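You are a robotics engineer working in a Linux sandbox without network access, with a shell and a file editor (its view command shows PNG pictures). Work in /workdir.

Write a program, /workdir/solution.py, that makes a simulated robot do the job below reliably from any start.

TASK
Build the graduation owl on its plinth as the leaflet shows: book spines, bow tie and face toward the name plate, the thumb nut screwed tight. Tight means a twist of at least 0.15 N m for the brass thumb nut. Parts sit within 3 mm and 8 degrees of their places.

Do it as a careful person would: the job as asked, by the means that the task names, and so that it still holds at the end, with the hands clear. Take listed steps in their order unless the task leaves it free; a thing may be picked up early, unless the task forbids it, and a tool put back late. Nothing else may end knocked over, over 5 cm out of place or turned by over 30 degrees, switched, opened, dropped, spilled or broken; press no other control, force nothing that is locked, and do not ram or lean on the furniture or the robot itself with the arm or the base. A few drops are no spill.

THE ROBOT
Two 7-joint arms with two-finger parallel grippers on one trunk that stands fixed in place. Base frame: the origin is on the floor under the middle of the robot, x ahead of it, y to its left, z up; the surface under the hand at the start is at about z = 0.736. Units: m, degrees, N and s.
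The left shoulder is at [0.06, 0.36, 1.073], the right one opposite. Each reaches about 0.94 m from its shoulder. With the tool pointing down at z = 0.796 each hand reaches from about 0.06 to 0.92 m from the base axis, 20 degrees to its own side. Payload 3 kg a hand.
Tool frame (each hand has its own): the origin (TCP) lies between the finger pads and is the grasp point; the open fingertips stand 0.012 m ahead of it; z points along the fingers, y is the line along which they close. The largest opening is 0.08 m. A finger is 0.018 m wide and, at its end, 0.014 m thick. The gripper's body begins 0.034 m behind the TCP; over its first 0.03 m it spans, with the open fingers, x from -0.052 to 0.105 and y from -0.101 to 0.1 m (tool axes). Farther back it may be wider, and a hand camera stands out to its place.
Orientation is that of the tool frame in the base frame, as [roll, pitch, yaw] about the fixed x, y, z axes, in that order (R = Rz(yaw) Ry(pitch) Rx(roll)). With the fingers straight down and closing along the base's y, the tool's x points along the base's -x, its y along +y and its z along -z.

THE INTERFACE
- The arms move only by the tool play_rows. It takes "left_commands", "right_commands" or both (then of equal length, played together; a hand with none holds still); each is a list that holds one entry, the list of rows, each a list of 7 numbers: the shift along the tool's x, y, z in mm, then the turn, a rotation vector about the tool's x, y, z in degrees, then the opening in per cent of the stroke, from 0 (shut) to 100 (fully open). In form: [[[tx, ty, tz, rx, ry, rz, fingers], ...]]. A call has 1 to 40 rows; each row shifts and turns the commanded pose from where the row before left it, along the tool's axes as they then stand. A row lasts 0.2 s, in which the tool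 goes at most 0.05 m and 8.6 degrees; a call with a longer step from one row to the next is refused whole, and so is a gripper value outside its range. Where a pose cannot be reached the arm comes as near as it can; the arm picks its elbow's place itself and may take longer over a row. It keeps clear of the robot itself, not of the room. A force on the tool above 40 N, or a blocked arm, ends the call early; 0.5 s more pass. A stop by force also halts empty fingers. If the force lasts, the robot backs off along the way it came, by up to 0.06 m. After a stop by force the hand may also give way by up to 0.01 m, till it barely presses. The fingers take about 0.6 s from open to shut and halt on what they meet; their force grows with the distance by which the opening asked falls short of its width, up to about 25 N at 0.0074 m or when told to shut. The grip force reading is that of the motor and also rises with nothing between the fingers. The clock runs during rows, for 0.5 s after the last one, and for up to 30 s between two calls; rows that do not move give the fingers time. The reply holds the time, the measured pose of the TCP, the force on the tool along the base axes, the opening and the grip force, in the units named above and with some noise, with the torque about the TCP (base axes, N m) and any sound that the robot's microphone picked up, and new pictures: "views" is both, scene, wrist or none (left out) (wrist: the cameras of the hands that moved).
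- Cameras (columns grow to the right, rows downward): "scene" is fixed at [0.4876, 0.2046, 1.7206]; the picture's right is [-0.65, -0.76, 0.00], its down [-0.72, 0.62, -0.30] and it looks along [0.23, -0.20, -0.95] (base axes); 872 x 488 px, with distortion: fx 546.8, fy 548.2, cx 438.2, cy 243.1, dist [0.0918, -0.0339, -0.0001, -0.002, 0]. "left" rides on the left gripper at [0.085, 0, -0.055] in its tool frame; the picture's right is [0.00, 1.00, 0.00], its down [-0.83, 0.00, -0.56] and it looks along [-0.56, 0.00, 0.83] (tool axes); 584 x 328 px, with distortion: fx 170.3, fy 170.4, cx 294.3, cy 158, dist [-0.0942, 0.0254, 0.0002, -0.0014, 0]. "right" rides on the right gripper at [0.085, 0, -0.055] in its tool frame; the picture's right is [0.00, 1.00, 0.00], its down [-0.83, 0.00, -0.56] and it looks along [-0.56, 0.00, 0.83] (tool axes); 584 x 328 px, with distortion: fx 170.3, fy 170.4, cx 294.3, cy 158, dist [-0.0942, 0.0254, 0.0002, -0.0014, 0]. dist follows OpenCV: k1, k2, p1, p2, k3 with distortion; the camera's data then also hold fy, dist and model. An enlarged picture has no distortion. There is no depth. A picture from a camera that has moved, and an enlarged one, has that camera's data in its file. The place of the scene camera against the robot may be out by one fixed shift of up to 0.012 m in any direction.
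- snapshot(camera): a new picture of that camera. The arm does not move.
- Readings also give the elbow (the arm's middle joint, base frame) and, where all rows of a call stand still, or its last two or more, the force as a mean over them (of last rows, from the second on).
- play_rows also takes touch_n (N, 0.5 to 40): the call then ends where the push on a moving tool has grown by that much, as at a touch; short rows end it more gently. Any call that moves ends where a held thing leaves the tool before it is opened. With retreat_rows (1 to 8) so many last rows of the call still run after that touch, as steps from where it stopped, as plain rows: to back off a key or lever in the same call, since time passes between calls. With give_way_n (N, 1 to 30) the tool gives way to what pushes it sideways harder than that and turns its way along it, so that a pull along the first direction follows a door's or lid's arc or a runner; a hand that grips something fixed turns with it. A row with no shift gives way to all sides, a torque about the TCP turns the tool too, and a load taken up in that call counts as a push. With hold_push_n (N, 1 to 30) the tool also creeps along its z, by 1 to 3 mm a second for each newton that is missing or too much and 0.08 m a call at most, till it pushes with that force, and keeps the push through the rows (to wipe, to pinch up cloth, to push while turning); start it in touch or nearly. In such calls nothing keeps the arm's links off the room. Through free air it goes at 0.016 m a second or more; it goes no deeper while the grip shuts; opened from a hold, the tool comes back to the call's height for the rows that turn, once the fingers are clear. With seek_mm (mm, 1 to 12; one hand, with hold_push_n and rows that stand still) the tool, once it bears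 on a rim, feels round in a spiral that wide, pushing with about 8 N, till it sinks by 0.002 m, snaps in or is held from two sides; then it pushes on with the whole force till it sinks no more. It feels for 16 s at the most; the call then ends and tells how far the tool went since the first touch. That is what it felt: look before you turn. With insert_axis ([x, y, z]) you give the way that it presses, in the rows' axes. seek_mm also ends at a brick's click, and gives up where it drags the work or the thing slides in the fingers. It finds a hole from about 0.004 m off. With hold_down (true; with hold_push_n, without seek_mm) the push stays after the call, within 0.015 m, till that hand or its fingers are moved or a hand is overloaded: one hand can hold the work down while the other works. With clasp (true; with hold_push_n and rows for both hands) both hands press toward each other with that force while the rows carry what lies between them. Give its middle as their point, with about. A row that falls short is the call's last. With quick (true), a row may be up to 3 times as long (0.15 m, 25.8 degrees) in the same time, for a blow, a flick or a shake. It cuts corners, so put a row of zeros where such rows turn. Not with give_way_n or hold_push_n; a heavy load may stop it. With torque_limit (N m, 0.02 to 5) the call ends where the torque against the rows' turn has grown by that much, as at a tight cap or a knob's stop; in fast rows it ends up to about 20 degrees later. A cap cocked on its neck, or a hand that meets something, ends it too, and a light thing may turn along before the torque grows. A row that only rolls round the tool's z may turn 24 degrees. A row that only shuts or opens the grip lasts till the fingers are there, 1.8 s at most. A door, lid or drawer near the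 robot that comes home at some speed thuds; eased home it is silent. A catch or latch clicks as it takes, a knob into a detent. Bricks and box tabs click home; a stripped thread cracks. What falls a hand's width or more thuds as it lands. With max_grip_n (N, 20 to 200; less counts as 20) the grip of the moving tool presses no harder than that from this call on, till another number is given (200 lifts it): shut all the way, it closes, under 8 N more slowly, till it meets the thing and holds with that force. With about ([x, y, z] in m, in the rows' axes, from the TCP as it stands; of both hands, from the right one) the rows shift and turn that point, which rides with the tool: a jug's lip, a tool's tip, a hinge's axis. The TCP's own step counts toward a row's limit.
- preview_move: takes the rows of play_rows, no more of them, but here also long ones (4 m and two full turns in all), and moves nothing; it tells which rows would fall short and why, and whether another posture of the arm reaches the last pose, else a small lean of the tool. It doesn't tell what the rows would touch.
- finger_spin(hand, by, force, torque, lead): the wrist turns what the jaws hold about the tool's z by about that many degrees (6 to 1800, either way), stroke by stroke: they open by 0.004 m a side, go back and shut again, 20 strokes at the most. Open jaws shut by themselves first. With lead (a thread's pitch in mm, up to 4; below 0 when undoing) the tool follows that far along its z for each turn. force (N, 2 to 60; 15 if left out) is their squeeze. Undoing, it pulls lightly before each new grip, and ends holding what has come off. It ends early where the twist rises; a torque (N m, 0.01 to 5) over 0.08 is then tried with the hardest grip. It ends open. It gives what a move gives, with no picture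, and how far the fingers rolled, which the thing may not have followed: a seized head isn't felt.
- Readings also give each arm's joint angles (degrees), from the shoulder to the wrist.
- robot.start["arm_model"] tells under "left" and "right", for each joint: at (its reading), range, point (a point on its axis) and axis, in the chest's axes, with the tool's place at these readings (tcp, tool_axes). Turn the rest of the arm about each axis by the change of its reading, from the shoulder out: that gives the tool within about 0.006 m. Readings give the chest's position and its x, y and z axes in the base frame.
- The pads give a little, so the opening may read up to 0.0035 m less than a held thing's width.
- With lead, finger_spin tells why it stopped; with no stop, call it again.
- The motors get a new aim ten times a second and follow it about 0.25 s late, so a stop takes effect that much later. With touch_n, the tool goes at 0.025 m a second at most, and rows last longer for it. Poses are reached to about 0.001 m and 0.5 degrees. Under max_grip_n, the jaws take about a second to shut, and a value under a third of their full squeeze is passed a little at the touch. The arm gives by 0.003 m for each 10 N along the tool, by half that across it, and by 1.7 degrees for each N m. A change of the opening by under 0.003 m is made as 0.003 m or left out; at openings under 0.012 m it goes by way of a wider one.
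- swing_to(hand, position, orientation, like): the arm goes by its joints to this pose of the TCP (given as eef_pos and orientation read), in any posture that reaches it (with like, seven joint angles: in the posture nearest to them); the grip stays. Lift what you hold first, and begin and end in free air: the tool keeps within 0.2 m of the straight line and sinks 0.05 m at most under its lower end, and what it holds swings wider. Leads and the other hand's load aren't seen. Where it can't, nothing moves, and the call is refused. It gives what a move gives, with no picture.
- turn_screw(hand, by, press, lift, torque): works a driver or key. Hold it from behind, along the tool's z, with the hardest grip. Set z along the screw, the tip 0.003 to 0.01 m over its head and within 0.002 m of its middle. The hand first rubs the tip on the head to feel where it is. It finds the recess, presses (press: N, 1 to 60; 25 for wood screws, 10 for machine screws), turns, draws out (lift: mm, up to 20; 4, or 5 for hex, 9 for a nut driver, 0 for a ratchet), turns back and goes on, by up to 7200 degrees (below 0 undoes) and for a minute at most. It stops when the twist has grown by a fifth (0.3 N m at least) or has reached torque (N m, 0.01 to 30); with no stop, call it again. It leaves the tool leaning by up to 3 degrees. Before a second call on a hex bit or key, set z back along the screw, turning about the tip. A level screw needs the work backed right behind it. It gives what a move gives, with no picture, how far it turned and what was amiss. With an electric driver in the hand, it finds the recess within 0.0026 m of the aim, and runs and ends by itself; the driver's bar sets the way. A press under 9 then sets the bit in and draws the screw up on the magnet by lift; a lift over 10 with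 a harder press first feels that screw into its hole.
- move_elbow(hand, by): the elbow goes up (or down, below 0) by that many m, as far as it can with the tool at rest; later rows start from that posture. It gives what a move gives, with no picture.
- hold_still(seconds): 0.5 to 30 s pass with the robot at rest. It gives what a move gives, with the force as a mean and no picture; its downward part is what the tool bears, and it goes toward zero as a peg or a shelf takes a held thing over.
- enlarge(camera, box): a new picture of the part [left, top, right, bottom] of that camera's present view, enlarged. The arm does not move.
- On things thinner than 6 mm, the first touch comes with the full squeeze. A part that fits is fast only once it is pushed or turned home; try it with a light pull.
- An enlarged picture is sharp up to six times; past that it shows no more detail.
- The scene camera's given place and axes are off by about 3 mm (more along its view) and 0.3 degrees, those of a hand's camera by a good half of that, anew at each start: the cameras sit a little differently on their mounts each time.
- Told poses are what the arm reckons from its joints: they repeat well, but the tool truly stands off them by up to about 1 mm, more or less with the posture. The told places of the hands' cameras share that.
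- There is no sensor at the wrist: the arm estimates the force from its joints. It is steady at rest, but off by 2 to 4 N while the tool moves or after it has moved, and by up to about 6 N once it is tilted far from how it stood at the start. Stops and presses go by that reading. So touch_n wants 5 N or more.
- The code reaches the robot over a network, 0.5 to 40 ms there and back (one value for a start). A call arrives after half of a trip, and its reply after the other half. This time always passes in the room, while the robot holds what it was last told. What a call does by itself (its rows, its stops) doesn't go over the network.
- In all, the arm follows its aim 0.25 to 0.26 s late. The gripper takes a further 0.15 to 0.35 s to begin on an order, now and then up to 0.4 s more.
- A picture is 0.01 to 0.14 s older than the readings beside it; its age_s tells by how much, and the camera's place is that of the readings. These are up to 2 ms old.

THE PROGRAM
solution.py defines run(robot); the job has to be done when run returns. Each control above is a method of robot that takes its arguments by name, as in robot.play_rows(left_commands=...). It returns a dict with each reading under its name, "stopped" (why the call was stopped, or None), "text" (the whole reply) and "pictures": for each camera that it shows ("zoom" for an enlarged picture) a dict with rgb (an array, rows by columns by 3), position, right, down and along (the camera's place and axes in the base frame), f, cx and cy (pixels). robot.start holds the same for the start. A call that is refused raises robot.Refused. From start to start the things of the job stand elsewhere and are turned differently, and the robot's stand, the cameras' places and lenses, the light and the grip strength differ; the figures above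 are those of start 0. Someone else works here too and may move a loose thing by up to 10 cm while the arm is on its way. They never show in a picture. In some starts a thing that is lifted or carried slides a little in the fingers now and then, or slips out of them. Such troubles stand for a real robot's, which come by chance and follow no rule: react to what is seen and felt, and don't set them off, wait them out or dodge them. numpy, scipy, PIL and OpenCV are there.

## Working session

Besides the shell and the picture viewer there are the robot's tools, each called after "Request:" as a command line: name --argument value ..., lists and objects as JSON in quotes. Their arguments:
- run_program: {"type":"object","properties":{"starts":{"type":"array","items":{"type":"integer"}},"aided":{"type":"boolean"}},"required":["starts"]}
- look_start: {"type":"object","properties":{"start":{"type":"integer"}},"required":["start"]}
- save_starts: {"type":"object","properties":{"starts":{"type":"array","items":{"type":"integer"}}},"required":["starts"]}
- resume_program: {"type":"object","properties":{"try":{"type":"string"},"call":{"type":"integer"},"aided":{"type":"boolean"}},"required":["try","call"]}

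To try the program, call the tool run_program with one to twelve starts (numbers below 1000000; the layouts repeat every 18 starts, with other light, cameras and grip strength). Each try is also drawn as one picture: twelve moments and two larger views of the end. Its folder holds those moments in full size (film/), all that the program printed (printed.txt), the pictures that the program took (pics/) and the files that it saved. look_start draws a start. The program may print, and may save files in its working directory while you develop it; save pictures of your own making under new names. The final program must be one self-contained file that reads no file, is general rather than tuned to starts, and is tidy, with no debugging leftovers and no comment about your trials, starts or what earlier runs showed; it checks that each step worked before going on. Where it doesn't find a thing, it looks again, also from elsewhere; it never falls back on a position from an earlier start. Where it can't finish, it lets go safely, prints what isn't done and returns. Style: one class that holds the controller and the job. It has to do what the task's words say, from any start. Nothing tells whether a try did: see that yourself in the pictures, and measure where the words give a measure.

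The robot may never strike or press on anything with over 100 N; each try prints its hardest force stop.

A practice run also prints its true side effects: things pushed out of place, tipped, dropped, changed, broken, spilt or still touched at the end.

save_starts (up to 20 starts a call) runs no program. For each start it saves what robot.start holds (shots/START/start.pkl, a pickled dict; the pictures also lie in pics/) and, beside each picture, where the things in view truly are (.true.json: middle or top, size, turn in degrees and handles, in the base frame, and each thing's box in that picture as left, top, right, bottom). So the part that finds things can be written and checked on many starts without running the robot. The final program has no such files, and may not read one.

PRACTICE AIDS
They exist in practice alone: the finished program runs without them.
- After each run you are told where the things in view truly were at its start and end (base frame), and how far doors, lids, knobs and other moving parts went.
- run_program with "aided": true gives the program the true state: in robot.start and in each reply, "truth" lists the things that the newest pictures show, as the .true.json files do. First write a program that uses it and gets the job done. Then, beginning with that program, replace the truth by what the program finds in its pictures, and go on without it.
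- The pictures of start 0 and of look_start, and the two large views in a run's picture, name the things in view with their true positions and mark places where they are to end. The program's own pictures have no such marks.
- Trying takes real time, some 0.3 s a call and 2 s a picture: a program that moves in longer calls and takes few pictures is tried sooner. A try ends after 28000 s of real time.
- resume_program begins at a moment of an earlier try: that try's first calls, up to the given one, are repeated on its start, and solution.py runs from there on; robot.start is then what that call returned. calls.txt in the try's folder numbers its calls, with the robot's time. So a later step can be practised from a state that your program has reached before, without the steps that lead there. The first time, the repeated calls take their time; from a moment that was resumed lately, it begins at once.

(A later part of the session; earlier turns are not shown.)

```bash
cd /workdir; cat src/f_job.py
```

```text
# ---------------------------------------------------------------- the job

STATIONS = [[(0.55, 0.33), (0.68, 0.2), (0.55, -0.28), (0.68, -0.08), (0.55, 0.02)],
            [(0.72, -0.24), (0.52, -0.12), (0.73, 0.07), (0.52, 0.16), (0.72, 0.34), (0.58, 0.48)]]
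POST_MARKS = [box(6, 6, (176, POST)) * MM, box(55, 42, (0, 14)) * MM]  # what to zoom in on
SLOT_MARKS = [box(22, 12, (52.5, 53)) * MM]
HOOK_MARKS = [box(24, (-42, -18), (58.5, 59)) * MM]
STILL = [0.0] * 6
TOUCH = 9  # N
SQUEEZE = 3.5  # mm by which the fingers are sent into a thing that they carry
SNUG, TWIST = 0.05, 0.33  # N m: the nut has come down; it is tight, allowing for the fingertips' rubbing
PITCH, FLAT = 1, 45  # mm a turn of the thread; degrees from one flat of the nut to the next
PRESS = 8  # mm by which the hand is sent too low, to press with about 16 N
LOOK_AHEAD = {"red book": 4, "wing": 2, "second wing": 1, "collar": 5, "tassel": 2}  # parts to place the plinth for
UNCHECKED = 1.5  # the cost that a grip at a place is taken to have until it has been worked out
AWKWARD = 48  # the cost of a plan above which things are rearranged first


class OwlBuilder:
    """Moves the arms, keeps track of the things and builds the owl. A step that fails raises RuntimeError."""

    def __init__(self, robot):
        self.robot, self.reading = robot, robot.start
        self.chest = shift(*robot.start["chest position"])
        self.arms = {hand: Record(model=model, shoulder=self.chest[:3, 3] + model["point"][1], aim=self.tool(hand),
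                                  jaws=80, picture=None, mount=None, offset=np.zeros(3), tint=None)
                     for hand, model in robot.start["arm_model"].items() if hand in HANDS}
        self.known = {}  # poses of the things
        self.built = {}  # poses of the mounted parts on the plinth
        self.handled = set()  # things that have been in a hand
        self.suspects = set()  # things that have been looked for anew in this step
        self.tried = Counter()  # how often each grip has been tried in this step
        self.heading = None  # the hand that travelled last, and where to
        self.setbacks = []  # the headings at which this step has failed
        self.owl = SHAPES["plinth"]  # the plinth and the mounted parts as one shape
        self.tight = False
        self.held = None
        self.table = None
        self.wall = NEAREST_WALL
        self.sites = []  # places where the table is known to be, since things have lain there
        self.clutter = np.zeros((0, 3))
        self.seats = dict(SEATS)

    # ------------------------------------------------------------ moving

    def tool(self, hand):
        pose = shift(*self.reading[hand + "_eef_pos"])
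        pose[:3, :3] = Rotation.from_euler("xyz", self.reading[hand + "_orientation"], degrees=True).as_matrix()
        return pose

    def opening(self, hand):
        return self.reading[hand + "_opening"] / MM

    def effort(self, hand, tools):
        """The strain on an arm at tool poses; those that have led to trouble cost more."""
        failures = sum(near(tools, pose, 0.2, 25) for other, pose in self.setbacks if other == hand)
        return strain(hand, self.arms[hand].shoulder, tools, self.wall) + failures ** 2

    def exposure(self, points):
        """How far points lie out from the midst of the things, toward the table's edges."""
        low, high = np.min(self.sites, 0) + 0.06, np.max(self.sites, 0) - 0.06
        return norm(points[..., :2] - np.clip(points[..., :2], low, high), axis=-1)

    def play(self, hand, rows, **options):
        """Plays rows of shifts and turns, with the opening that the fingers are meant to have."""
        rows = [[float(value) for value in (*row, self.arms[hand].jaws / 0.8)] for row in rows]
        for first in range(0, len(rows), 40):
            self.reading = self.robot.play_rows(**{hand + "_commands": [rows[first:first + 40]]}, **options)
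            if self.reading["stopped"]:
                break

    def follow(self, hand, path, pace=45, **options):
        """Moves a hand along poses, by at most pace millimetres a row. Tells whether it got there."""
        arm = self.arms[hand]
        poses = [blend(arm.aim, self.tool(hand), 0.5) if len(path) else arm.aim]
        for goal in path:
            start, (way, angle) = poses[-1], gap(poses[-1], goal)
            count = int(max(way / (pace * MM), angle / 8.4)) + 1
            poses += [blend(start, goal, (k + 1) / count) for k in range(count)]
        steps = [inv(a) @ b for a, b in zip(poses, poses[1:])]
        self.play(hand, [[*step[:3, 3] / MM, *rotvec(step)] for step in steps] + [STILL] * 2, **options)
        arrived = not self.reading["stopped"] and near(self.tool(hand), poses[-1], 4 * MM, 3)
        arm.aim = poses[-1] if arrived else self.tool(hand)
        if self.held:
            self.note(self.held.name, self.tool(self.held.hand) @ self.held.pose)
            if "left the tool" in str(self.reading["stopped"]) or self.opening(self.held.hand) < 0.5 * self.held.width:
                name, self.held = self.held.name, None
                self.forget(name)
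                raise RuntimeError(f"the {name} has slipped out of the hand")
            if len(path) and hand == self.held.hand and self.opening(hand) < arm.jaws + SQUEEZE - 1:
                self.squeeze(hand)
        return arrived

    def reach(self, hand, path, **options):
        if not self.follow(hand, path, **options):
            raise RuntimeError(f"the {hand} hand did not get there ({self.reading['stopped'] or 'out of reach'})")

    def set_jaws(self, hand, opening):
        self.arms[hand].jaws = min(opening, 80)
        for _ in range(3):
            before = self.opening(hand)
            self.follow(hand, [])
            if min(abs(self.opening(hand) - other) for other in (before, self.arms[hand].jaws)) < 1.5:
                return

    def squeeze(self, hand):
        """Shuts the fingers on a thing, then eases them so that they cannot shoot it away."""
        self.set_jaws(hand, 0)
        if self.opening(hand) > 16:
            self.set_jaws(hand, self.opening(hand) - SQUEEZE)

    def forearm(self, hand, tool):
        """The forearm for a tool pose: as the arm stands if the hand is right over that, else with the elbow up."""
        arm, way = self.arms[hand], (tool - self.tool(hand))[:3, 3]
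        if not near(shift(z=-way[2]) @ tool, self.tool(hand), 0.02, 8):
            return FOREARM, forearm_pose(arm.shoulder, tool)
        _, points, axes = kinematics(arm.model, np.array(self.reading[hand + "_joint angles"]))
        pose, along = shift(*points[4] + way), axes[4] * np.sign(axes[4] @ (points[4] - points[3]))
        pose[:3, :3] = np.transpose([cross(axes[5], along), axes[5], along])
        return FOREARM, self.chest @ pose

    def arm_at(self, hand, tool, opening):
        return [(hand_shape(min(round(opening), 80)), tool), self.forearm(hand, tool)]

    def headroom(self, hand, tools, margin=12 * MM):
        """For each tool pose, the lowest height over it at which the arm and its load are clear."""
        if not self.table:
            return np.full(len(tools), HIGH)
        cloud, load = self.cloud(self.held and self.held.name), [self.held] * bool(self.held)
        jaws = hand_shape(min(round(max(self.opening(hand), self.arms[hand].jaws)), 80))
        return np.array([tool[2, 3] + max(
            0, rise_needed([self.forearm(hand, tool)], cloud, self.table.z, SWAY),
            rise_needed([(jaws, tool)] + [(SHAPES[held.name], tool @ held.pose) for held in load], cloud, self.table.z, margin))
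            for tool in tools])

    def forearm_rise(self, hand, tool, margin):
        """How far over a pose the tool has to stay for the forearm to be clear by a margin."""
        if not self.table:
            return 0
        return max(0, rise_needed([self.forearm(hand, tool)], self.cloud(self.held and self.held.name), self.table.z, margin))

    def toil(self, hand, way):
        """What it costs an arm to follow tool poses from its present posture."""
        miss, spare, elbows = rehearse(self.arms[hand].model, self.reading[hand + "_joint angles"], inv(self.chest) @ way)
        joints = np.array([placed(self.chest, elbows), way[:, :3, 3], way[:, :3, 3] - 0.207 * way[:, :3, 2]])
        crowded = crowding(hand, joints, self.wall).max(0)
        if crowded.max() > max(1.2, crowded[0] + 0.1):
            return np.inf
        return len(way) / 15 + miss.max() / (3 * MM) + max(0, 10 - spare.min()) / 4

    def best_way(self, hand, goal):
        """The easiest of a few ways from where a hand is to a pose, and its cost."""
        options = []
        for way in swings(self.tool(hand), goal):
            bowed = way.copy()
            bowed[:, :2, 3] += (np.sin(np.linspace(0, np.pi, len(way)))[:, None] ** 2
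                                * ((0.65, 0.2 * SIDE[hand]) - way[len(way) // 2, :2, 3]))
            options += [(self.toil(hand, way[::2]), way), (self.toil(hand, bowed[::2]) + 1 + 40 / len(way), bowed)]
            if options[0][0] < 2.5:
                break
        return min(options, key=lambda option: option[0])

    def travel(self, hand, goal):
        """Takes a hand to a pose over all that is in the way; the other hand makes room."""
        if goal is not PARK[hand]:
            self.park(OTHER[hand])
        self.heading = hand, goal
        cost, way = self.best_way(hand, goal)
        if cost > 10:
            self.unwind(hand)
            cost, way = self.best_way(hand, goal)
        if cost > 30:
            raise RuntimeError(f"the {hand} hand has no free way")
        floor = ndimage.maximum_filter1d(self.headroom(hand, way), 5)
        way[:, 2, 3] = np.minimum(np.maximum.accumulate(floor), np.maximum.accumulate(floor[::-1])[::-1])
        pace = 20 if self.held or way[:, 1, 3].max() > self.wall - 0.16 else 40
        doubt = self.forearm_rise(hand, goal, SWAY)
        self.reach(hand, [way[0], *way[::2], way[-1], shift(z=doubt) @ goal], pace=pace)
        self.raise_elbow(hand)
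        if doubt:
            if self.forearm_rise(hand, goal, 0):
                raise RuntimeError(f"the {hand} forearm has no room")
            self.reach(hand, [goal], pace=15)

    def unwind(self, hand):
        """Lifts a hand and swings its arm back into the posture that it started in."""
        self.follow(hand, [shift(z=HIGH + 0.03 - self.tool(hand)[2, 3]) @ self.tool(hand)])
        if self.tool(hand)[2, 3] > HIGH - 0.04:
            self.reading = self.robot.swing_to(hand=hand, position=[0.64, 0.22 * SIDE[hand], HIGH + 0.03],
                                               orientation=[180, 0, 180], like=self.arms[hand].model["at"])
            self.arms[hand].aim = self.tool(hand)

    def raise_elbow(self, hand):
        """Brings an elbow that has swung far to a side back up, while the wrist is well bent."""
        angles = np.array(self.reading[hand + "_joint angles"])
        points = kinematics(self.arms[hand].model, angles)[1]
        line, elbow = points[4] - points[1], points[3] - points[1]
        if unit(cross(line, elbow)) @ unit(cross(line, Z)) < 0.9 and angles[5] > 35:
            with suppress(self.robot.Refused):
                self.reading = self.robot.move_elbow(hand=hand, by=0.25)
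            self.follow(hand, [self.arms[hand].aim])

    def park(self, hand):
        if not near(self.tool(hand), PARK[hand], 0.02, 10):
            self.travel(hand, PARK[hand])

    # ------------------------------------------------------------ looking

    def things(self, *but):
        return [(SHAPES[name], pose) for name, pose in self.known.items() if name not in but]

    def single_out(self, name):
        """The shape of a loose thing, and all the other things; the plinth takes its parts along."""
        return (self.owl, self.things(name, *self.built)) if name == "plinth" else (SHAPES.get(name), self.things(name))

    def cloud(self, but):
        """The tops of all that is on the table but for one loose thing."""
        return np.vstack([summit(self.single_out(but)[1]), self.clutter])

    def view(self, hand, picture, palette=PALETTE):
        arm, tool = self.arms[hand], self.tool(hand)
        screens = [(fingers_shape(round(self.opening(hand))), tool)]
        return make_view(picture, tool[:3, :3] @ arm.offset, screens, arm.tint, palette)

    def overview(self, hand, sharp=True):
        """All that a hand's camera sees."""
        tiles = [self.robot.enlarge(camera=hand, box=[x, y, x + 220, y + 124])["pictures"]["zoom"]
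                 for y in (0, 112) for x in (0, 182, 364) if sharp]
        return self.view(hand, panorama(self.robot.snapshot(camera=hand)["pictures"][hand], tiles))

    def pixels(self, hand, tool, points):
        """Where points lie in the whole picture of a hand's camera, for a pose of its tool."""
        arm = self.arms[hand]
        rays = placed(inv(tool @ shift(*arm.offset) @ arm.mount), points)
        rays[:, 2] = np.maximum(rays[:, 2], 0.4 * norm(rays, axis=1))
        return lens(arm.picture, rays)

    def zoom(self, hand, points, palette=GLARE):
        """An enlarged view of the surroundings of some points."""
        size = np.array(self.arms[hand].picture["rgb"].shape[1::-1])
        pixels = np.clip(self.pixels(hand, self.tool(hand), points), 0, size)
        extent = size * np.clip(((np.ptp(pixels, axis=0) * 1.1 + 16) / size).max(), 0.17, 1)
        corner = np.clip((pixels.min(0) + pixels.max(0) - extent) / 2, 0, size - extent)
        frame = [int(value) for value in (*corner, *(corner + extent))]
        picture = self.robot.enlarge(camera=hand, box=frame)["pictures"]["zoom"]
        return self.view(hand, dict(picture, rgb=unclipped(picture["rgb"])), palette)

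    def close_up(self, hand, name, palette=GLARE):
        return self.zoom(hand, placed(self.known[name], SHAPES[name].corners), palette)

    def calibrate(self, hand):
        """Learns how a camera sits on its hand from where it sees the fingertips."""
        arm = self.arms[hand]
        self.set_jaws(hand, 24)
        arm.picture, tool = self.robot.snapshot(camera=hand)["pictures"][hand], self.tool(hand)
        camera = np.eye(4)
        camera[:3] = np.transpose([arm.picture[key] for key in ("right", "down", "along", "position")])
        arm.mount, arm.tint = inv(tool) @ camera, make_view(panorama(arm.picture)).tint
        pads = pad_shape(self.opening(hand))
        view = self.zoom(hand, placed(tool, pads.corners))
        view.screens = []
        seen, share = max((fit(pads, tool @ at(0, y, z), [view], (3, 3, 3, 0.01, 0.01, 0.01), reach=3 * MM)
                           for y in (-2, 0, 2) for z in (-2, 0, 2)), key=lambda pair: pair[1])
        if share > 0.2:
            arm.offset = -(inv(tool) @ seen)[:3, 3]
        self.set_jaws(hand, 80)

    def note(self, name, pose):
        """Keeps a measured pose; the plinth and the mounted parts go together."""
        if name in self.built:
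< truncated lines 273-755 >
...      arm.jaws = 0
        self.play(hand, [STILL] * 3)
        torques = []
        for _ in range(3):
            self.play(hand, [FLAT / 6 * screw] * 2)
            torques.append(self.reading[hand + "_wrist_torque"][2])
        arm.jaws = 36
        self.play(hand, [STILL] * 4)
        twist = max(torques) - self.reading[hand + "_wrist_torque"][2]
        self.play(hand, [-4 * screw, STILL, -2 * PRESS * sink])  # rubs the board back on its play
        arm.aim = self.tool(hand)
        return twist

    def straighten_tassel(self, hand):
        """Closes the fingers loosely round the place of the tassel's knot, which creeps while the nut is spun."""
        tools = [self.known["tassel"] @ at(50, 0, 7) @ turn(Z, yaw) @ DOWN for yaw in (0, 180)]
        tool = min(tools, key=lambda tool: min(self.effort(hand, tool), 9) + self.best_way(hand, tool)[0])
        self.arms[hand].jaws = 50
        self.travel(hand, at(z=30) @ tool)
        self.reach(hand, [tool], touch_n=TOUCH)
        for opening in (24, 18, 12, 40):
            self.set_jaws(hand, opening)
        self.reach(hand, [at(z=30) @ tool], pace=15)
        self.follow_owl(hand)

    def follow_owl(self, hand):
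        """Measures the owl anew under a hand that works on its nut. Gives the degrees that it has turned."""
        before, nut = self.known["plinth"], [(SHAPES["nut"], self.known["nut"])]
        views = [self.overview(hand, sharp=False), self.close_up(hand, "mortarboard")]
        guesses = [before @ turn(Z, yaw) for yaw in range(0, 360, 5)]
        guess = max(guesses, key=lambda pose: agreement(self.owl, pose, views, nut, 50)[0])
        self.note("plinth", level(fit(self.owl, guess, views, (4, 4, 0.1, 0.1, 0.1, 5), nut, 6 * MM)[0]))
        self.known["nut"] = self.known["plinth"] @ OWL["nut"]
        return gap(before, self.known["plinth"])[1]

    def mount(self, goal):
        """Puts the held part in its place on the owl and checks it there, unless the hand has no room."""
        name, hand, seat = self.held.name, self.held.hand, inv(self.known["plinth"]) @ goal
        if "wing" in name:
            self.insert("body", inv(OWL["body"]) @ seat, SLOT_MARKS, 14, 8)
        elif name == "nut":
            self.screw_on(seat)
        else:
            self.insert("plinth", seat, POST_MARKS, POST - seat[2, 3] / MM, 27)
        if self.held:
            return
        self.measure(name, [self.close_up(hand, name)], (1, 1, 3, 3, 3, 5))
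        if not self.accept(name):
            raise RuntimeError(f"the {name} does not sit in its place")

    def accept(self, name):
        """Counts a part as mounted if it was last seen in its place."""
        middle = shift(*SHAPES[name].middle * ("wing" in name))
        place = inv(self.known["plinth"]) @ self.known[name] @ middle
        for seat in self.seats[name]:
            if near(place, seat @ middle, 3.5 * MM, PLAY.get(name, 7)) and (self.tight or name != "nut"):
                self.built[name] = seat
                self.note("plinth", self.known["plinth"])
                self.owl = owl_shape(self.built)
                return True
        return False

    def set_aside(self):
        """Lays the held thing on a free spot, turned so that it comes to lie well."""
        held, cloud = self.held, self.cloud(self.held.name)
        spots = [shift(*spot, self.table.z) @ turn(Z, yaw) for spot in self.free_spots(held.name, 8)
                 for yaw in range(0, 360, 30)]
        tools, costs = landings(held.name, held.pose)
        tools = np.reshape(spots, (-1, 1, 4, 4)) @ tools
        costs = costs + self.effort(held.hand, tools) + np.linspace(0, 3, len(spots))[:, None]
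        for tool in tools[np.isfinite(costs)][np.argsort(costs[np.isfinite(costs)])]:
            if self.elbow_room(held.hand, tool, held.width + 9, cloud)[0] < 3 and not self.contortion(held.hand, tool):
                self.travel(held.hand, at(z=30) @ tool)
                self.lower(tool @ held.pose, 0, 6)
                self.release(20)
                return self.forget(held.name)
        raise RuntimeError(f"there is no room to lay the {held.name} down")

    def recover(self):
        """Gets the hands clear and empty after a failed step."""
        for hand in HANDS:
            if not self.held and self.arms[hand].jaws < self.opening(hand) - 1:
                self.set_jaws(hand, self.opening(hand) + 10)
            if self.tool(hand)[2, 3] < HIGH - 0.06:
                self.follow(hand, [at(z=50) @ self.tool(hand)], pace=15)
        if self.held:
            self.set_aside()

    # ------------------------------------------------------------ the steps

    def bring(self, name, goals, limit=np.inf):
        """Gets a thing into a hand that can take it to one of the poses that goals() gives, by way of other
        places if it has to be gripped anew. Gives that pose, or None where the way costs more than a limit."""
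        for _ in range(14):
            if name not in self.known:
                self.survey(name)
            if name not in self.known:
                raise RuntimeError(f"the {name} is not to be seen")
            move = self.plan(name, goals())
            if self.held and np.isinf(move.cost):
                self.set_aside()
            elif not self.held and move.cost >= limit:
                return None
            elif not self.held:
                self.pick(name, move.hand, move.grip)
            elif move.last:
                return move.goal
            else:
                self.put_down(move.goal)
                limit -= REGRIP
        raise RuntimeError(f"the {name} could not be gripped well")

    def places(self, name):
        return [self.known["plinth"] @ seat for seat in self.seats[name]]

    def add(self, name):
        """Mounts a part; where that is awkward, other things are moved first."""
        if name in self.known:
            if name == "nut" and near(self.known[name], self.places(name)[0], 12 * MM, 180):
                move = self.plan(name, [self.known[name]], seating_grips(name))
                if np.isfinite(move.cost) and self.approach(name, move.hand, move.grip):
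                    self.tighten(move.hand)
            if self.accept(name):
                return
        limit = AWKWARD
        for _ in range(8):
            goal = self.bring(name, lambda: self.places(name), limit)
            up = self.known[name][2]
            if goal is not None:
                self.mount(goal)
            elif np.isinf(limit) or max(up[2], up[0] * ("wing" in name)) < 0.85:
                self.fish_out(name)
            elif not (self.clear_way(self.loose(name), name, self.places(name)) or self.bring_in_reach(name, "nut")):
                limit = np.inf
            if name in self.built:
                return
        raise RuntimeError(f"no grip takes the {name} to its place")

    def shift_to(self, name, goals):
        """Puts a thing at one of some poses on the table, if it can."""
        goal = self.bring(name, lambda: goals) if goals else None
        if goal is not None:
            self.put_down(goal)
        return goal is not None

    def loose(self, but):
        return [name for name in SEATS if name in self.known and name not in (but, *self.built)]

    def plan_without(self, others, name, goals, grips=None):
        """The plan for a part if some other things were not there."""
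        known = dict(self.known)
        for other in others:
            self.forget(other)
        move = self.plan(name, goals, grips)
        self.known = known
        return move

    def arm_in(self, name, move):
        """The arm at the beginning and at the end of a move."""
        return [piece for pose in (self.known[name], move.goal)
                for piece in self.arm_at(move.hand, pose @ move.grip.pose, move.grip.width + 14)]

    def clear_way(self, others, name, goals, grips=None):
        """Moves the one of some things that hinders a good grip on a part most. Tells whether it did."""
        move = self.plan_without(others, name, goals, grips)
        if move.cost >= (np.inf if grips else AWKWARD):
            return False
        arm = self.arm_in(name, move)
        others = [other for other in others if meets(arm, other, self.known[other], 7 * MM)]
        return any(self.shift_to(other, [place for place in self.stops(other)[0] if not meets(arm, other, place)])
                   for other in sorted(others, key=lambda other: self.plan_without([other], name, goals, grips).cost))

    def fish_out(self, name):
        """Picks up anyhow a part that has tipped over or is hemmed in, and lays it down better.
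        Where no grip is free, a neighbour is moved away first."""
        goals, grips = [self.known[name]], list(makeshift_grips(name, self.known[name], self.table.z))
        move = self.plan(name, goals, grips)
        if np.isfinite(move.cost):
            self.pick(name, move.hand, move.grip)
        elif not self.clear_way(self.loose(name) + ["plinth"] * ("tassel" not in self.built), name, goals, grips):
            raise RuntimeError(f"no grip is free on the {name}")
        if self.held:
            self.set_aside()

    def outlook(self, place, names, limit=np.inf):
        """What it would cost, up to a limit, to mount some parts in turn with the plinth at a place."""
        known, built, total = dict(self.known), dict(self.built), 0
        for name in names:
            if total < limit:
                self.note("plinth", place)
                cost = self.plan(name, self.places(name)).cost
                if cost > AWKWARD:  # it helps if only loose parts are in the way, or if it can at least be fetched
                    cost = min(cost, AWKWARD + self.plan_without(self.loose(name), name, self.places(name)).cost,
                               2 * AWKWARD + self.plan(name, [self.known[name]]).cost)
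                total += min(cost, 3 * AWKWARD)
                self.built[name] = self.seats[name][0]
        self.known, self.built = known, built
        return total

    def haulage(self, place, cloud):
        """What it costs to carry the plinth to a place: the farther and higher, and the more cramped there, the more."""
        here, form = self.known["plinth"], SHAPES["plinth"]
        rise = rise_needed([(form, blend(here, place, share)) for share in np.linspace(0, 1, 7)], cloud, self.table.z, 12 * MM)
        way, angle = gap(here, place)
        return (REGRIP + 200 * rise + 30 * way + angle / 60 + 60 * self.exposure(place[:3, 3])
                + 4 * (rise_needed([(form, place)], cloud, 0, 30 * MM) > 0))

    def bring_in_reach(self, *names):
        """Turns or moves the plinth by its post if that makes some parts much easier to mount. Tells whether it did."""
        if "tassel" in self.built:
            return False
        here, cloud = self.known["plinth"], self.cloud("plinth")
        names = [name for name in names if name in self.known and name not in self.built]
        spots = [here[:2, 3] - (back, 0) for back in (0, 0.02, 0.04)] + self.free_spots("plinth", 8)
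        places = np.array([here] + [place for spot in spots for place in turned_about("plinth", spot, self.table.z, [np.eye(4)])
                                    if rise_needed([(SHAPES["plinth"], place)], cloud, 0, 8 * MM) <= 0])
        moving = np.array([0] + [self.haulage(place, cloud) for place in places[1:]])
        hopes, doubts, costs = moving.copy(), np.zeros(len(places)), np.full(len(places), np.inf)
        for name in names:
            fetch = self.plan_without(["plinth", *self.loose(name)], name, [self.known[name]])
            arm = self.arm_in(name, fetch) if np.isfinite(fetch.cost) else []
            doubts += [15 * meets(arm, "plinth", place) for place in places]
            grips = seating_grips(name)
            ends = self.rate(grips, places @ self.seats[name][0]) + [grip.cost for grip in grips] * 2
            hopes += np.minimum((ends + np.minimum(self.rate(grips, self.known[name]), 8)).min(1), 100)
        best = 0
        for _ in range(11):
            cost = moving[best] + self.plan("plinth", [places[best]]).cost if best else 0
            costs[best] = cost + self.outlook(places[best], names, costs.min() - cost)
            doubts += min(costs[best] - hopes[best], 100) * (0.2 * near(places, places[best], 0.09, 360)
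                                                             + 0.8 * near(places, places[best], 0.05, 40))
            untried = np.flatnonzero(np.isinf(costs) & (hopes + 6 < costs.min()))
            if not len(untried):
                break
            best = untried[np.argmin((hopes + doubts)[untried])]
        return bool(costs.argmin()) and self.shift_to("plinth", [places[costs.argmin()]])

    def pair_wings(self, *wings):
        """Settles which wing goes to which side, and first."""
        if not all(wing in self.known for wing in wings):
            raise RuntimeError("a wing is not to be seen")
        costs = np.minimum([[self.plan(wing, [self.known["plinth"] @ seat]).cost for seat in SEATS[wing]]
                            for wing in wings], 100)
        sides = (0, 1) if np.trace(costs) <= np.trace(costs[::-1]) else (1, 0)
        order = np.argsort(costs[(0, 1), sides])
        self.known.update(zip(wings, [self.known[wings[k]] for k in order]))
        self.seats.update(zip(wings, [[SEATS["wing"][sides[k]]] for k in order]))

    def persist(self, step, *names):
        """Tries a step on some parts several times, with a new look at everything in between."""
        self.suspects.clear()
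        self.tried.clear()
        self.setbacks.clear()
        for attempt in range(12):
            try:
                if attempt:
                    self.recover()
                    self.survey(*names)
                return step(*names)
            except Exception as trouble:
                print(f"Trouble: {trouble}.")
                self.setbacks += [self.heading] * bool(self.heading)
        raise RuntimeError("a step failed too often")

    def withdraw(self):
        """Lays down what is still in a hand and takes both hands away."""
        with suppress(Exception):
            self.recover()
        for hand in HANDS:
            with suppress(Exception):
                self.park(hand)

    def build(self):
        parts = list(SEATS)
        with suppress(Exception):
            self.persist(self.survey, *parts)
            for number, name in enumerate(parts):
                if name == "wing":
                    self.persist(self.pair_wings, "wing", "second wing")
                if name in LOOK_AHEAD:
                    self.persist(self.bring_in_reach, *parts[number:number + LOOK_AHEAD[name]])
                self.persist(self.add, name)
        self.withdraw()
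        missing = [name for name in parts if name not in self.built]
        print(f"Not done: {', '.join(missing)}." if missing else "The owl is built and its nut is tight.")


def run(robot):
    OwlBuilder(robot).build()
```

```bash
cd /workdir; sed -n 270,520p src/f_job.py
```

```text
    def note(self, name, pose):
        """Keeps a measured pose; the plinth and the mounted parts go together."""
        if name in self.built:
            self.note("plinth", shift(*(pose - self.known[name])[:3, 3]) @ self.known["plinth"])
            self.built[name] = inv(self.known["plinth"]) @ pose
        elif name == "plinth":
            self.known.update({part: pose @ seat for part, seat in self.built.items()})
        self.known[name] = pose

    def forget(self, name):
        for lost in [name, *(self.built if name == "plinth" else ())]:
            self.known.pop(lost, None)

    def note_resting(self, name, pose):
        """Keeps a pose measured from close by. An untouched book corrects the height of the table and of all on it."""
        rise = pose[2, 3] - self.table.z
        if "book" in name and name not in self.handled and abs(rise) < 12 * MM:
            for other, place in list(self.known.items()):
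                if abs(placed(place, SHAPES[other].corners)[:, 2].min() - self.table.z) < 0.1 * MM:
                    self.note(other, shift(z=rise) @ place)
            self.table.z += rise
        self.note(name, settle(name, pose, self.table.z))

    def survey(self, *wanted):
        """Looks over the table till the wanted things are found, from more places if need be."""
        views = []
        for stations in STATIONS:
            for x, y in stations:
                hand = "left" if y > 0.05 else "right"
                if np.isfinite(self.effort(hand, shift(x, y, HIGH) @ DOWN)):
                    self.arms[hand].jaws = 80
                    self.travel(hand, shift(x, y, HIGH) @ DOWN)
                    if self.arms[hand].picture is None:
                        self.calibrate(hand)
                    views.append(self.overview(hand))
            height, rough = (self.table.z, False) if self.table else (table_height(views), True)
            if height is None:
                continue
            self.table = map_table(views, height)
            doubtful = self.identify(views)
            self.note_room(doubtful)
            for name in [name for name in self.known if "book" in name and rough][:1] + doubtful:
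                self.examine(name)
            if all(name in self.known for name in ("plinth", *wanted)):
                return
        if "plinth" not in self.known:
            raise RuntimeError("the plinth is not to be seen")

    def identify(self, views):
        """Finds the things in views of the table. Gives those that want a closer look."""
        doubtful = []
        for name in set(self.known) - {"leaflet", *self.built}:
            (form, others), pose = self.single_out(name), self.known[name]
            closest = best_views(views, pose[:3, 3])
            if name in self.suspects or norm(closest[0].position - pose[:3, 3]) < 0.48:
                quality, seen = grade(form, pose, closest, others, (3, 3, 0.01, 0.01, 0.01, 5))
                if quality < FOUND:
                    self.forget(name)
                elif not near(seen, pose, 4 * MM, 4):
                    self.note(name, seen)
        for name in SHAPES:
            if name not in self.known and name not in self.built:
                quality, pose = self.find(name, views)
                if quality > FAINT:
                    form, others = self.single_out(name)
                    pose, lead = facing(name, form, pose, views, others) if name in LOOK_ALIKE else (pose, np.inf)
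                    self.note(name, settle(name, pose, self.table.z))
                    small = name in self.handled and form.radius < 35 * MM  # it may lie any way up
                    doubtful += [name] * bool(name != "leaflet" and (quality < 0.95 or lead < 200 or small))
        return doubtful

    def find(self, name, views):
        """The best candidate for a thing and its grade."""
        if name == "leaflet":
            return find_leaflet(views, self.table)
        (form, others), found, guesses = self.single_out(name), [(-1, None)], []
        if name == "tassel" and "stand" in self.known:
            guesses += [self.known["stand"] @ PEG @ turn(Z, yaw) for yaw in range(0, 360, 10)]
        if name in self.handled and name in SEATS and "plinth" in self.known:
            step = 10 if name == "tassel" else 360 if "wing" in name else 90
            guesses += [self.places(name)[0] @ turn(Z, yaw) @ at(z=4 * (name == "nut"))
                        for yaw in range(0, SYMMETRY.get(name, 360), step)]
        if guesses:
            found.append(locate(name, guesses, best_views(views, guesses[-1][:3, 3], 5), others, 3 * MM))
        for rests, handicap in ((RESTS[name][:1], 0), (RESTS[name][1:], 0.1)):
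            if rests and max(quality for quality, _ in found) < (SURE if name in self.handled else FOUND + 0.05):
                quality, pose = search(name, form, views, self.table, self.known, rests)
                found.append((quality - handicap, pose))
        return max(found, key=lambda pair: pair[0])

    def note_room(self, doubtful):
        """Takes what covers the table and is none of the known things for a low obstacle, higher
        in its middle, and the room for free to a little beyond the things that are sure."""
        unknown = self.table.covered & (widen(relief(self.things()), 15 * MM) == 0)
        unknown = ndimage.binary_opening(unknown, np.ones((9, 9)))
        inward = ndimage.distance_transform_edt(unknown) * CELL / MM
        heights = np.where(inward > np.where(self.table.bulky, 100, 28), 50, 32)
        self.clutter = np.dstack([GRID, self.table.z + heights * MM])[unknown][::3]
        for form, pose in self.things("leaflet", *doubtful):
            if pose[2, 3] < self.table.z + 0.05:
                self.wall = max(self.wall, placed(pose, form.corners)[:, 1].max() + 0.23)
                self.sites.append(pose[:2, 3])

    def hidden(self, hand, tool, points, *but):
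        """The share of some points that a hand's camera would not see from a pose of its tool."""
        arm = self.arms[hand]
        things = [(fingers_shape(round(self.opening(hand))), tool), *self.things(*but, self.held and self.held.name)]
        if self.held:
            things.append((SHAPES[self.held.name], tool @ self.held.pose))
        eye, pixels = (tool @ arm.mount)[:3, 3], self.pixels(hand, tool, points)
        outside = ((pixels < 10) | (pixels > np.array(arm.picture["rgb"].shape[1::-1]) - 10)).any(1)
        return (outside | (cast(things, eye, points - eye)[0] < 0.99)).mean()

    def look_at(self, name, bearing, dip=45):
        """A close view of a thing, as nearly as can be from a bearing in its own axes or the opposite one."""
        form, pose = SHAPES[name], self.known[name]
        points, middle = placed(pose, form.corners), placed(pose, form.middle[None])[0]
        wanted, options = (level(pose) @ turn(Z, bearing))[:3, 1], []
        for hand, arm in self.arms.items():
            back = shift(*-placed(arm.mount, np.array([(0, -0.2, 1)]) * (0.12 + 1.3 * form.radius))[0])
            tools = np.array([shift(*middle) @ turn(Z, yaw) @ DOWN @ turn(Y, dip - 67) @ back for yaw in range(0, 360, 15)])
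            tools = tools[np.isfinite(self.effort(hand, tools))]
            for tool, height in zip(tools, self.headroom(hand, tools, 20 * MM)):
                rise = height - tool[2, 3]
                tool = shift(z=rise) @ tool
                options.append((self.effort(hand, tool) + 4 * abs(tool[:3, 1] @ wanted) + 30 * rise
                                + 10 * self.hidden(hand, tool, points, name, *self.built)
                                + 3 * gap(tool, arm.aim)[0] + gap(tool, arm.aim)[1] / 100, hand, tool))
        cost, hand, tool = min(options, key=lambda option: option[0], default=(np.inf, None, None))
        if not np.isfinite(cost):
            return []
        self.travel(hand, tool)
        return [self.close_up(hand, name, PALETTE)]

    def examine(self, name):
        """Measures a thing from two sides, and forgets it if it is not there."""
        views = self.look_at(name, 30) + self.look_at(name, -30)
        if not views:
            return
        (form, others), pose = self.single_out(name), self.known[name]
        guesses = [pose @ turn(Z, yaw) for yaw in (-20, 0, 20)]
        if "wing" in name or name in ("collar", "nut"):
            guesses += turned_about(name, placed(pose, form.solids[0].corners).mean(0)[:2], self.table.z, RESTS[name])
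        quality, pose = locate(name, guesses, views, others, 6 * MM, form)
        if quality < FOUND:
            self.forget(name)
        else:
            self.note_resting(name, pose)

    def miss(self, name):
        self.suspects.add(name)
        raise RuntimeError(f"the {name} is not where it was")

    def measure(self, name, views, slack=(4, 4, 1, 0.5, 0.5, 10), turns=(0,)):
        """Measures a thing near its known place."""
        form, others = SHAPES[name], self.things(name)
        starts = [self.known[name] @ turn(Z, yaw) for yaw in turns]
        quality, pose = max((grade(form, start, views, others, slack) for start in starts), key=lambda pair: pair[0])
        if quality < SURE:
            start = sweep(form, starts, views, 10 * MM, others)[0][1]
            quality, pose = max((quality, pose), grade(form, start, views, others, slack), key=lambda pair: pair[0])
        if quality < FOUND:
            self.miss(name)
        self.note(name, pose)

    def check_surroundings(self, hand, point):
        """Makes sure that the loose things round a point have not been moved."""
        view = self.overview(hand, sharp=False)
        for name in set(self.known) - {"leaflet", *self.built, *self.suspects}:
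            (form, others), pose = self.single_out(name), self.known[name]
            score, area = colour_score(form, pose, view, box(1, 1, 0)[::2] * 2 * MM, others)
            if norm(pose[:3, 3] - point) < 0.22 and area > form.radius ** 2 / 3 and score.max() < -0.3 * area:
                if grade(form, pose, [self.close_up(hand, name)], others, (3, 3, 1, 1, 1, 5))[0] < FOUND / 2:
                    self.miss(name)

    def screened(self, hand, tool, name, pose):
        """The share of a thing at a pose that other things hide from a hand's camera."""
        eye, skin = (tool @ self.arms[hand].mount)[:3, 3], SHAPES[name].skin
        return (cast(self.single_out(name)[1], eye, placed(pose, skin[::len(skin) // 150]) - eye)[0] < 0.95).mean()

    def check_grasp(self):
        """Measures the thing in the hand. Tells whether it has stayed put since the last look."""
        held = self.held
        form, tool, others = SHAPES[held.name], self.tool(held.hand), self.things(held.name)
        if self.screened(held.hand, tool, held.name, tool @ held.pose) > 0.4:
            return True
        views = [self.close_up(held.hand, held.name)]

        def attempt(start, slack):
            quality, pose = grade(form, tool @ start, views, others, slack, 3 * MM, tool)
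            way, angle = gap(inv(tool) @ pose, held.prior)
            return quality - 0.015 * (max(0, angle - 3) + max(0, way / MM - 3)), inv(tool) @ pose

        quality, pose = attempt(held.prior, (1, 1, 1, 1.5, 3, 2))
        if quality < held.quality - 0.15 or not near(pose, held.prior, 1.5 * MM, 3):
            sinks = [shift(*-tool[2, :3] * depth * MM) for depth in (0, 4, 8)]
            starts = [pose] + [sink @ turn(Y, angle) @ held.prior for sink in sinks for angle in (-24, -12, 0, 12, 24)]
            loose, slid = max((attempt(start, (4, 1, 4, 4, 12, 4)) for start in starts), key=lambda pair: pair[0])
            if loose > max(quality, FOUND - 0.1) + 0.1:
                quality, pose, held.prior = loose, slid, slid
        held.quality = quality
        if quality < FAINT:
            raise RuntimeError(f"the {held.name} has turned in the hand")
        tip, degrees = (at(TAB, 0, 30), 6) if "wing" in held.name else (np.eye(4), 2.5)
        steady, held.pose = near(pose @ tip, held.pose @ tip, 1.2 * MM, degrees), pose
        self.note(held.name, tool @ pose)
        return steady

    def sight(self, over, name, marks):
        """Measures a thing from two places beside a pose of the loaded hand, with the same turn of
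        the hand, and then takes the hand there. Each of the marks is a set of points to zoom in on."""
        hand, views, rays = self.held.hand, [], []
        tool, spot = over @ inv(self.held.pose), placed(self.known[name], marks[0])
        tools = np.array([shift(*move * MM) @ tool for move in lathe([(35, 15), (60, 15), (85, 25), (60, 50)], 12)])
        tools[:, 2, 3] = self.headroom(hand, tools)
        eyes = (tools @ self.arms[hand].mount)[:, :3, 3] - spot.mean(0)
        costs = (self.effort(hand, tools) + 20 * norm(eyes, axis=1) + 20 * self.exposure(tools[:, :3, 3])
                 + [15 * self.hidden(hand, option, spot, name) for option in tools])
        for _ in range(2):
            best = np.argmin(costs + sum(12 * np.maximum(0.7 - norm(unit(eyes) - ray, axis=1), 0) for ray in rays))
            rays.append(unit(eyes[best]))
            self.travel(hand, tools[best])
            for mark in marks:
                views.append(self.zoom(hand, placed(self.known[name], mark)))
                views[-1].screens.append((SHAPES[self.held.name], self.known[self.held.name]))
        self.measure(name, views, (3, 3, 2, 0.2, 0.2, 4))
        self.check_grasp()
        return views

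    # ------------------------------------------------------------ planning

    def elbow_room(self, hand, tool, width, cloud):
        """What it costs to have the hand at a pose among other things, and how wide it may open there."""
        for cost, extra, margin in ((0, 14, 7), (2, 11, 4), (5, 8, 1.5)):
            if rise_needed(self.arm_at(hand, tool, width + extra), cloud, self.table.z - margin * MM, margin * MM) <= 0:
                return cost, width + extra
        return np.inf, width + extra

    def fall(self, hand, tool, width, cloud):
        """How far above a pose the hand has to stop and let go, to keep clear."""
        return max(0, rise_needed([(PALM, tool)], cloud, self.table.z, 3 * MM), *(
            rise_needed(self.arm_at(hand, tool, opening), cloud, self.table.z, MM) for opening in (width, width + 12)))

    def contortion(self, hand, tool):
        """What it costs an arm to come down to a tool pose from its first posture; 0 if no joint nears its end."""
        model, over, best = self.arms[hand].model, at(z=100) @ tool, np.inf
        for way in swings(self.chest @ kinematics(model, np.array(model["at"]))[0], over):
            miss, spare, _ = rehearse(model, model["at"], inv(self.chest) @ [*way[::2], blend(over, tool, 0.5), tool])
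            best = min(best, max(0, miss[-3:].max() / MM - 2) + max(0, 4 - spare[-3:, 3:].min()))
            if not best:
                break
```

```bash
cd /workdir; sed -n 520,760p src/f_job.py
```

```text
                break
        return best

    def free_spots(self, name, count):
        """Well spread, handy places on the bare table with room for a thing."""
        own = widen(relief([(SHAPES[name], self.known[name])]), 8 * MM) > 0
        taken = relief(self.single_out(name)[1]) > 0
        room = ndimage.distance_transform_edt((self.table.bare | own & (not self.held)) & ~taken) * CELL
        merit = np.minimum(room, 0.09) - 0.25 * abs(GRID[..., 0] - 0.66) - 0.08 * abs(GRID[..., 1])
        needed, out = min(norm(np.ptp(SHAPES[name].corners, axis=0)[:2]) / 2, 0.05) + 12 * MM, self.exposure(GRID)
        merit = np.where((room > needed) & (out < 0.14), merit - 0.3 * out - np.maximum(out - 0.06, 0), -np.inf)
        spots = []
        while len(spots) < count and np.isfinite(merit.max()):
            spots.append(GRID[np.unravel_index(merit.argmax(), merit.shape)])
            merit[norm(GRID - spots[-1], axis=-1) < 0.08] = -np.inf
        return spots

    def stops(self, name):
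        """Places where a part may be put down to be gripped anew, and what each costs."""
        wing, upright = "wing" in name, max(RESTS[name][name == "tassel":], key=lambda rest: rest[2, 2])
        rests = list(zip(RESTS[name][1:], (3, 2))) if wing else [(upright, 0)]  # a wing: tab up or down
        places = [(self.known["stand"] @ at(0, -30, 58) @ hook, 1) for hook in HOOKS if wing and "stand" in self.known]
        places += [(place, price + 40 * self.exposure(spot)) for spot in self.free_spots(name, 5)
                   for rest, price in rests for place in turned_about(name, spot, self.table.z, [rest])[::2]]
        return [place for place, _ in places], [price for _, price in places]

    def rate(self, grips, places):
        """For each place of a thing, each hand and each grip: the arm's effort there and on its way up."""
        places, poses = np.reshape(places, (-1, 4, 4)), np.array([grip.pose for grip in grips])
        lowest = np.transpose([(placed(grip.pose, hand_shape(min(80, round(grip.width + 8))).corners)
                                @ places[:, 2, :3].T).min(0) + places[:, 2, 3] for grip in grips])
        place, grip = np.nonzero(lowest > self.table.z)
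        tools, costs = places[place] @ poses[grip], np.full((len(places), 2, len(grips)), np.inf)
        lifted = tools.copy()
        lifted[:, 2, 3] = self.table.z + (POST + 40) * MM
        for side, hand in enumerate(HANDS):
            costs[place, side, grip] = np.maximum(self.effort(hand, tools), self.effort(hand, lifted))
        return costs.reshape(len(places), 2 * len(grips))

    def plan(self, name, goals, grips=None):
        """The cheapest way to bring a thing to one of some poses: its cost and its first move.
        What hinders a grip at a place is worked out only once it lies on the cheapest route."""
        held, cloud = self.held, self.cloud(name)
        grips = list(grips or GRIPS[name]) + ([Record(pose=inv(held.pose), width=held.width, cost=0)] if held else [])
        options = [(hand, grip) for hand in HANDS for grip in grips]
        gripping = np.array([grip.cost + 3 * self.tried[hand, id(grip)] for hand, grip in options], float)
        places, checked = [self.known[name], *goals], set()
        costs = self.rate(grips, places) + UNCHECKED
        if held:
            costs[0] = [0 if hand == held.hand and grip is grips[-1] else np.inf for hand, grip in options]
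            gripping[len(grips) - 1::len(grips)] = np.inf
            checked.add((0, costs[0].argmin()))
        ends, direct = 1 + len(goals), True
        while True:
            cost, route = cheapest_route(costs[0] + (0 if held else gripping), costs[ends:], costs[1:ends], gripping)
            if direct and cost > REGRIP + 3 * UNCHECKED:
                stops, prices = self.stops(name)
                costs = np.vstack([costs, self.rate(grips, stops) + np.reshape(prices, (-1, 1)) / 2 + UNCHECKED])
                places, direct = places + stops, False
                continue
            if not np.isfinite(cost):
                return Record(cost=cost)
            visits = [0] + [ends + stop for _, stop in route[:-1]] + [1 + route[-1][1]]
            fresh = {(place, option) for k, (option, _) in enumerate(route) for place in visits[k:k + 2]} - checked
            if not fresh:
                hand, grip = options[route[0][0]]
                return Record(cost=cost, hand=hand, grip=grip, goal=places[visits[1]], last=len(route) == 1)
            for place, option in fresh:
                hand, grip = options[option]
                fits = held and grip is grips[-1] or slips_over(self.single_out(name)[0], places[place], grip)
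                final = place < ends and places[place] is not places[0]
                costs[place, option] += (self.hindrance(name, places[place], hand, grip, cloud, final) - UNCHECKED
                                         if fits else np.inf)
            checked |= fresh

    def hindrance(self, name, place, hand, grip, cloud, final):
        """What the things around and the ends of the joints add to the cost of a grip on a thing at a place."""
        tool = place @ grip.pose
        if final and name == "nut" and tool[2, 2] > -0.997:
            return np.inf
        if final and "wing" in name and not self.held:  # it turns a little as it is gripped: keep well off the post
            cloud = np.vstack([cloud, placed(self.known["plinth"], lathe([(10, 176), (8, POST + 6)]) * MM)])
        if final:
            fall = self.fall(hand, tool, grip.width, cloud) / MM
            cost = fall / FALLS.get(name, 3) if fall < LONGEST_FALLS.get(name, 70) - (0 if self.held else 2) else np.inf
        else:
            cost = self.elbow_room(hand, tool, grip.width, cloud)[0]
        if cost < 50:
            cost += 20 * max(0, self.screened(hand, at(z=20) @ tool, name, at(z=20) @ place) - 0.1 - 0.3 * final * ("wing" not in name))
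            cost += self.contortion(hand, tool) if self.effort(hand, tool) > 0.7 else 0
        return cost

    # ------------------------------------------------------------ handling

    def approach(self, name, hand, grip):
        """Looks at a thing and puts the open fingers round it, unless it is too far from where it was taken to be."""
        planned, views = self.known[name], []
        self.arms[hand].jaws = min(80, self.elbow_room(hand, planned @ grip.pose, grip.width, self.cloud(name))[1])
        self.travel(hand, at(z=100) @ planned @ grip.pose)
        self.check_surroundings(hand, planned[:3, 3])
        slack = (4, 4, 2, 4, 4, 10) if "wing" in name or planned[2, 2] < 0.999 else (4, 4, 2, 0.5, 0.5, 10)
        views.append(self.close_up(hand, name))
        self.measure(name, views, slack, (-10, 0, 10))
        if not near(self.known[name], planned, 7 * MM, 15):
            return False
        self.travel(hand, at(z=45) @ self.known[name] @ grip.pose)
        views.append(self.close_up(hand, name))
        self.measure(name, views, slack, (-6, 0, 6))
        if grade(SHAPES[name], self.known[name], views[1:], self.things(name), (1, 1, 1, 1, 1, 2))[0] < FAINT:
            self.miss(name)
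        self.note_resting(name, self.known[name])
        self.tried[hand, id(grip)] += 1
        if np.isinf(self.elbow_room(hand, at(z=1) @ self.known[name] @ grip.pose, grip.width, self.cloud(name))[0]):
            return False
        self.reach(hand, [at(z=height) @ self.known[name] @ grip.pose for height in (30, 0)], touch_n=TOUCH)
        return True

    def pick(self, name, hand, grip):
        """Grips a thing and lifts it."""
        if not self.approach(name, hand, grip):
            return
        pose = self.known[name]
        self.squeeze(hand)
        self.handled.add(name)
        width, prior = self.opening(hand) + 1, inv(self.tool(hand)) @ pose
        if 3.5 < width < grip.width + 5:
            self.held = Record(name=name, hand=hand, width=width, prior=prior, pose=prior, quality=SURE)
        if not self.held or width < grip.width - 5:
            raise RuntimeError(f"the fingers did not close on the {name} as they should")
        self.table.bare |= widen(relief([(SHAPES[name], pose)], self.table.z + 5 * MM), 5 * MM) > 0
        self.reach(hand, [at(z=20) @ pose @ grip.pose], pace=8)
        self.check_grasp()

    def lower(self, goal, height, touch=TOUCH):
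        """Brings the held thing gently to a height in millimetres over a pose, or till it touches.
        Gives the height that it got to."""
        self.follow(self.held.hand, [at(z=height) @ goal @ inv(self.held.pose)], touch_n=touch)
        return (self.known[self.held.name][2, 3] - goal[2, 3]) / MM

    def hover(self, goal, height):
        """Holds the thing in the hand exactly over a pose."""
        self.travel(self.held.hand, at(z=height + 6) @ goal @ inv(self.held.pose))
        for _ in range(4):
            steady = self.check_grasp()
            self.reach(self.held.hand, [at(z=height) @ goal @ inv(self.held.pose)], pace=5)
            if steady:
                return

    def release(self, extra=11):
        """Opens the fingers by some millimetres and lifts the hand off the thing."""
        held, self.held = self.held, None
        self.set_jaws(held.hand, held.width + extra)
        self.reach(held.hand, [at(z=45) @ self.tool(held.hand)], pace=15)

    def put_down(self, goal):
        """Sets the held thing on the table, or a wing in the stand."""
        name = self.held.name
        if placed(goal, SHAPES[name].corners)[:, 2].min() > self.table.z + 8 * MM:
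            return self.insert("stand", inv(self.known["stand"]) @ goal, HOOK_MARKS, 14, 8)
        self.hover(goal, 8)
        if self.lower(goal, 0) > 4:
            raise RuntimeError(f"something is in the way of the {name}")
        self.release()
        self.note(name, goal)

    def insert(self, base, seat, marks, entry, depth):
        """Lowers the held part to its seat on another thing. It meets that thing at a height entry
        over the seat, and has found its way in once it is lower by depth; both in millimetres.
        The part stays in the hand if that, on a close look, has no room to set it down."""
        held = self.held
        for _ in range(3):
            self.sight(at(z=entry + 5) @ self.known[base] @ seat, base, marks)
            goal = self.known[base] @ seat
            self.hover(goal, entry + 4)
            stop = self.fall(held.hand, goal @ inv(held.pose), held.width, self.cloud(held.name)) / MM
            if stop >= LONGEST_FALLS.get(held.name, 70):
                return
            inside = max(entry - depth, stop)
            if self.lower(goal, inside) < inside + 2 and self.check_grasp():
                if self.lower(goal, stop) > stop + 10:  # it binds till it has turned a little in the fingers
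                    self.lower(goal, stop, 2 * TOUCH)
                self.release()
                self.known[held.name] = goal
                return
            self.reach(held.hand, [at(z=entry + 12) @ goal @ inv(held.pose)], pace=10)
        raise RuntimeError(f"the {held.name} does not go onto the {base}")

    def screw_on(self, seat):
        """Sets the held nut on the end of the thread and screws it down."""
        self.sight(at(z=14) @ self.known["plinth"] @ seat, "plinth", POST_MARKS)
        goal = self.known["plinth"] @ seat
        self.hover(goal, 12)
        self.lower(goal, 6, 5)
        hand, self.held, self.known["nut"] = self.held.hand, None, goal
        self.tighten(hand)

    def tighten(self, hand):
        """Screws the nut between the fingers down till there have been three signs that it is tight:
        it bears the twist asked for, or it takes the owl along although that is pressed to the table."""
        self.spin_down(hand)
        self.straighten_tassel(hand)
        signs = 0
        for _ in range(12):
            signs += int(self.nip_up(hand) > TWIST) + int(self.follow_owl(hand) > FLAT / 3)
            self.tight = signs >= 3
            if self.tight:
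                return self.reach(hand, [at(z=35) @ self.tool(hand)], pace=15)
        raise RuntimeError("the nut does not get tight")

    def spin_down(self, hand):
        """Spins the nut till its twist rises twice running or the owl turns along."""
        arm, stops = self.arms[hand], 0
        for _ in range(20):
            self.reading = self.robot.finger_spin(hand=hand, by=40 if stops else 450, force=15, torque=SNUG, lead=PITCH)
            arm.aim, arm.jaws = self.tool(hand), 36
            stops = (stops + 1) * ("twist" in self.reading["text"])
            if self.follow_owl(hand) > 30 or stops == 2:
                return
            over = self.known["nut"][:3, 3] + 16.5 * MM * Z
            self.follow(hand, [shift(*(over - arm.aim[:3, 3])) @ level(arm.aim @ DOWN) @ DOWN])
        raise RuntimeError("the nut does not come down the thread")

    def nip_up(self, hand):
        """Turns the nut on by one flat while the fingertips, on both sides of the tassel's cord, press the
        owl to the table. They lean, so that their ridges cannot catch under the nut. Gives the twist felt."""
        arm, middle = self.arms[hand], self.known["tassel"] @ at(z=14)
        strokes = [[middle @ turn(Z, yaw + side * FLAT / 2) @ DOWN @ turn(Y, lean) for side in (1, -1)]
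                   for yaw in (0, 180) for lean in (20, -20)]
        start = min(strokes, key=lambda ends: sum(min(self.effort(hand, end), 9) + self.best_way(hand, end)[0]
                                                  for end in ends))[0]
        sink, screw = np.kron(np.eye(2), -start[2, :3])
        self.travel(hand, at(z=25) @ start)
        self.reach(hand, [at(z=6) @ start], touch_n=TOUCH)
        self.follow(hand, [start], pace=4)
        self.play(hand, [PRESS / 2 * sink] * 2)
        arm.jaws = 0
        self.play(hand, [STILL] * 3)
        torques = []
        for _ in range(3):
            self.play(hand, [FLAT / 6 * screw] * 2)
            torques.append(self.reading[hand + "_wrist_torque"][2])
```

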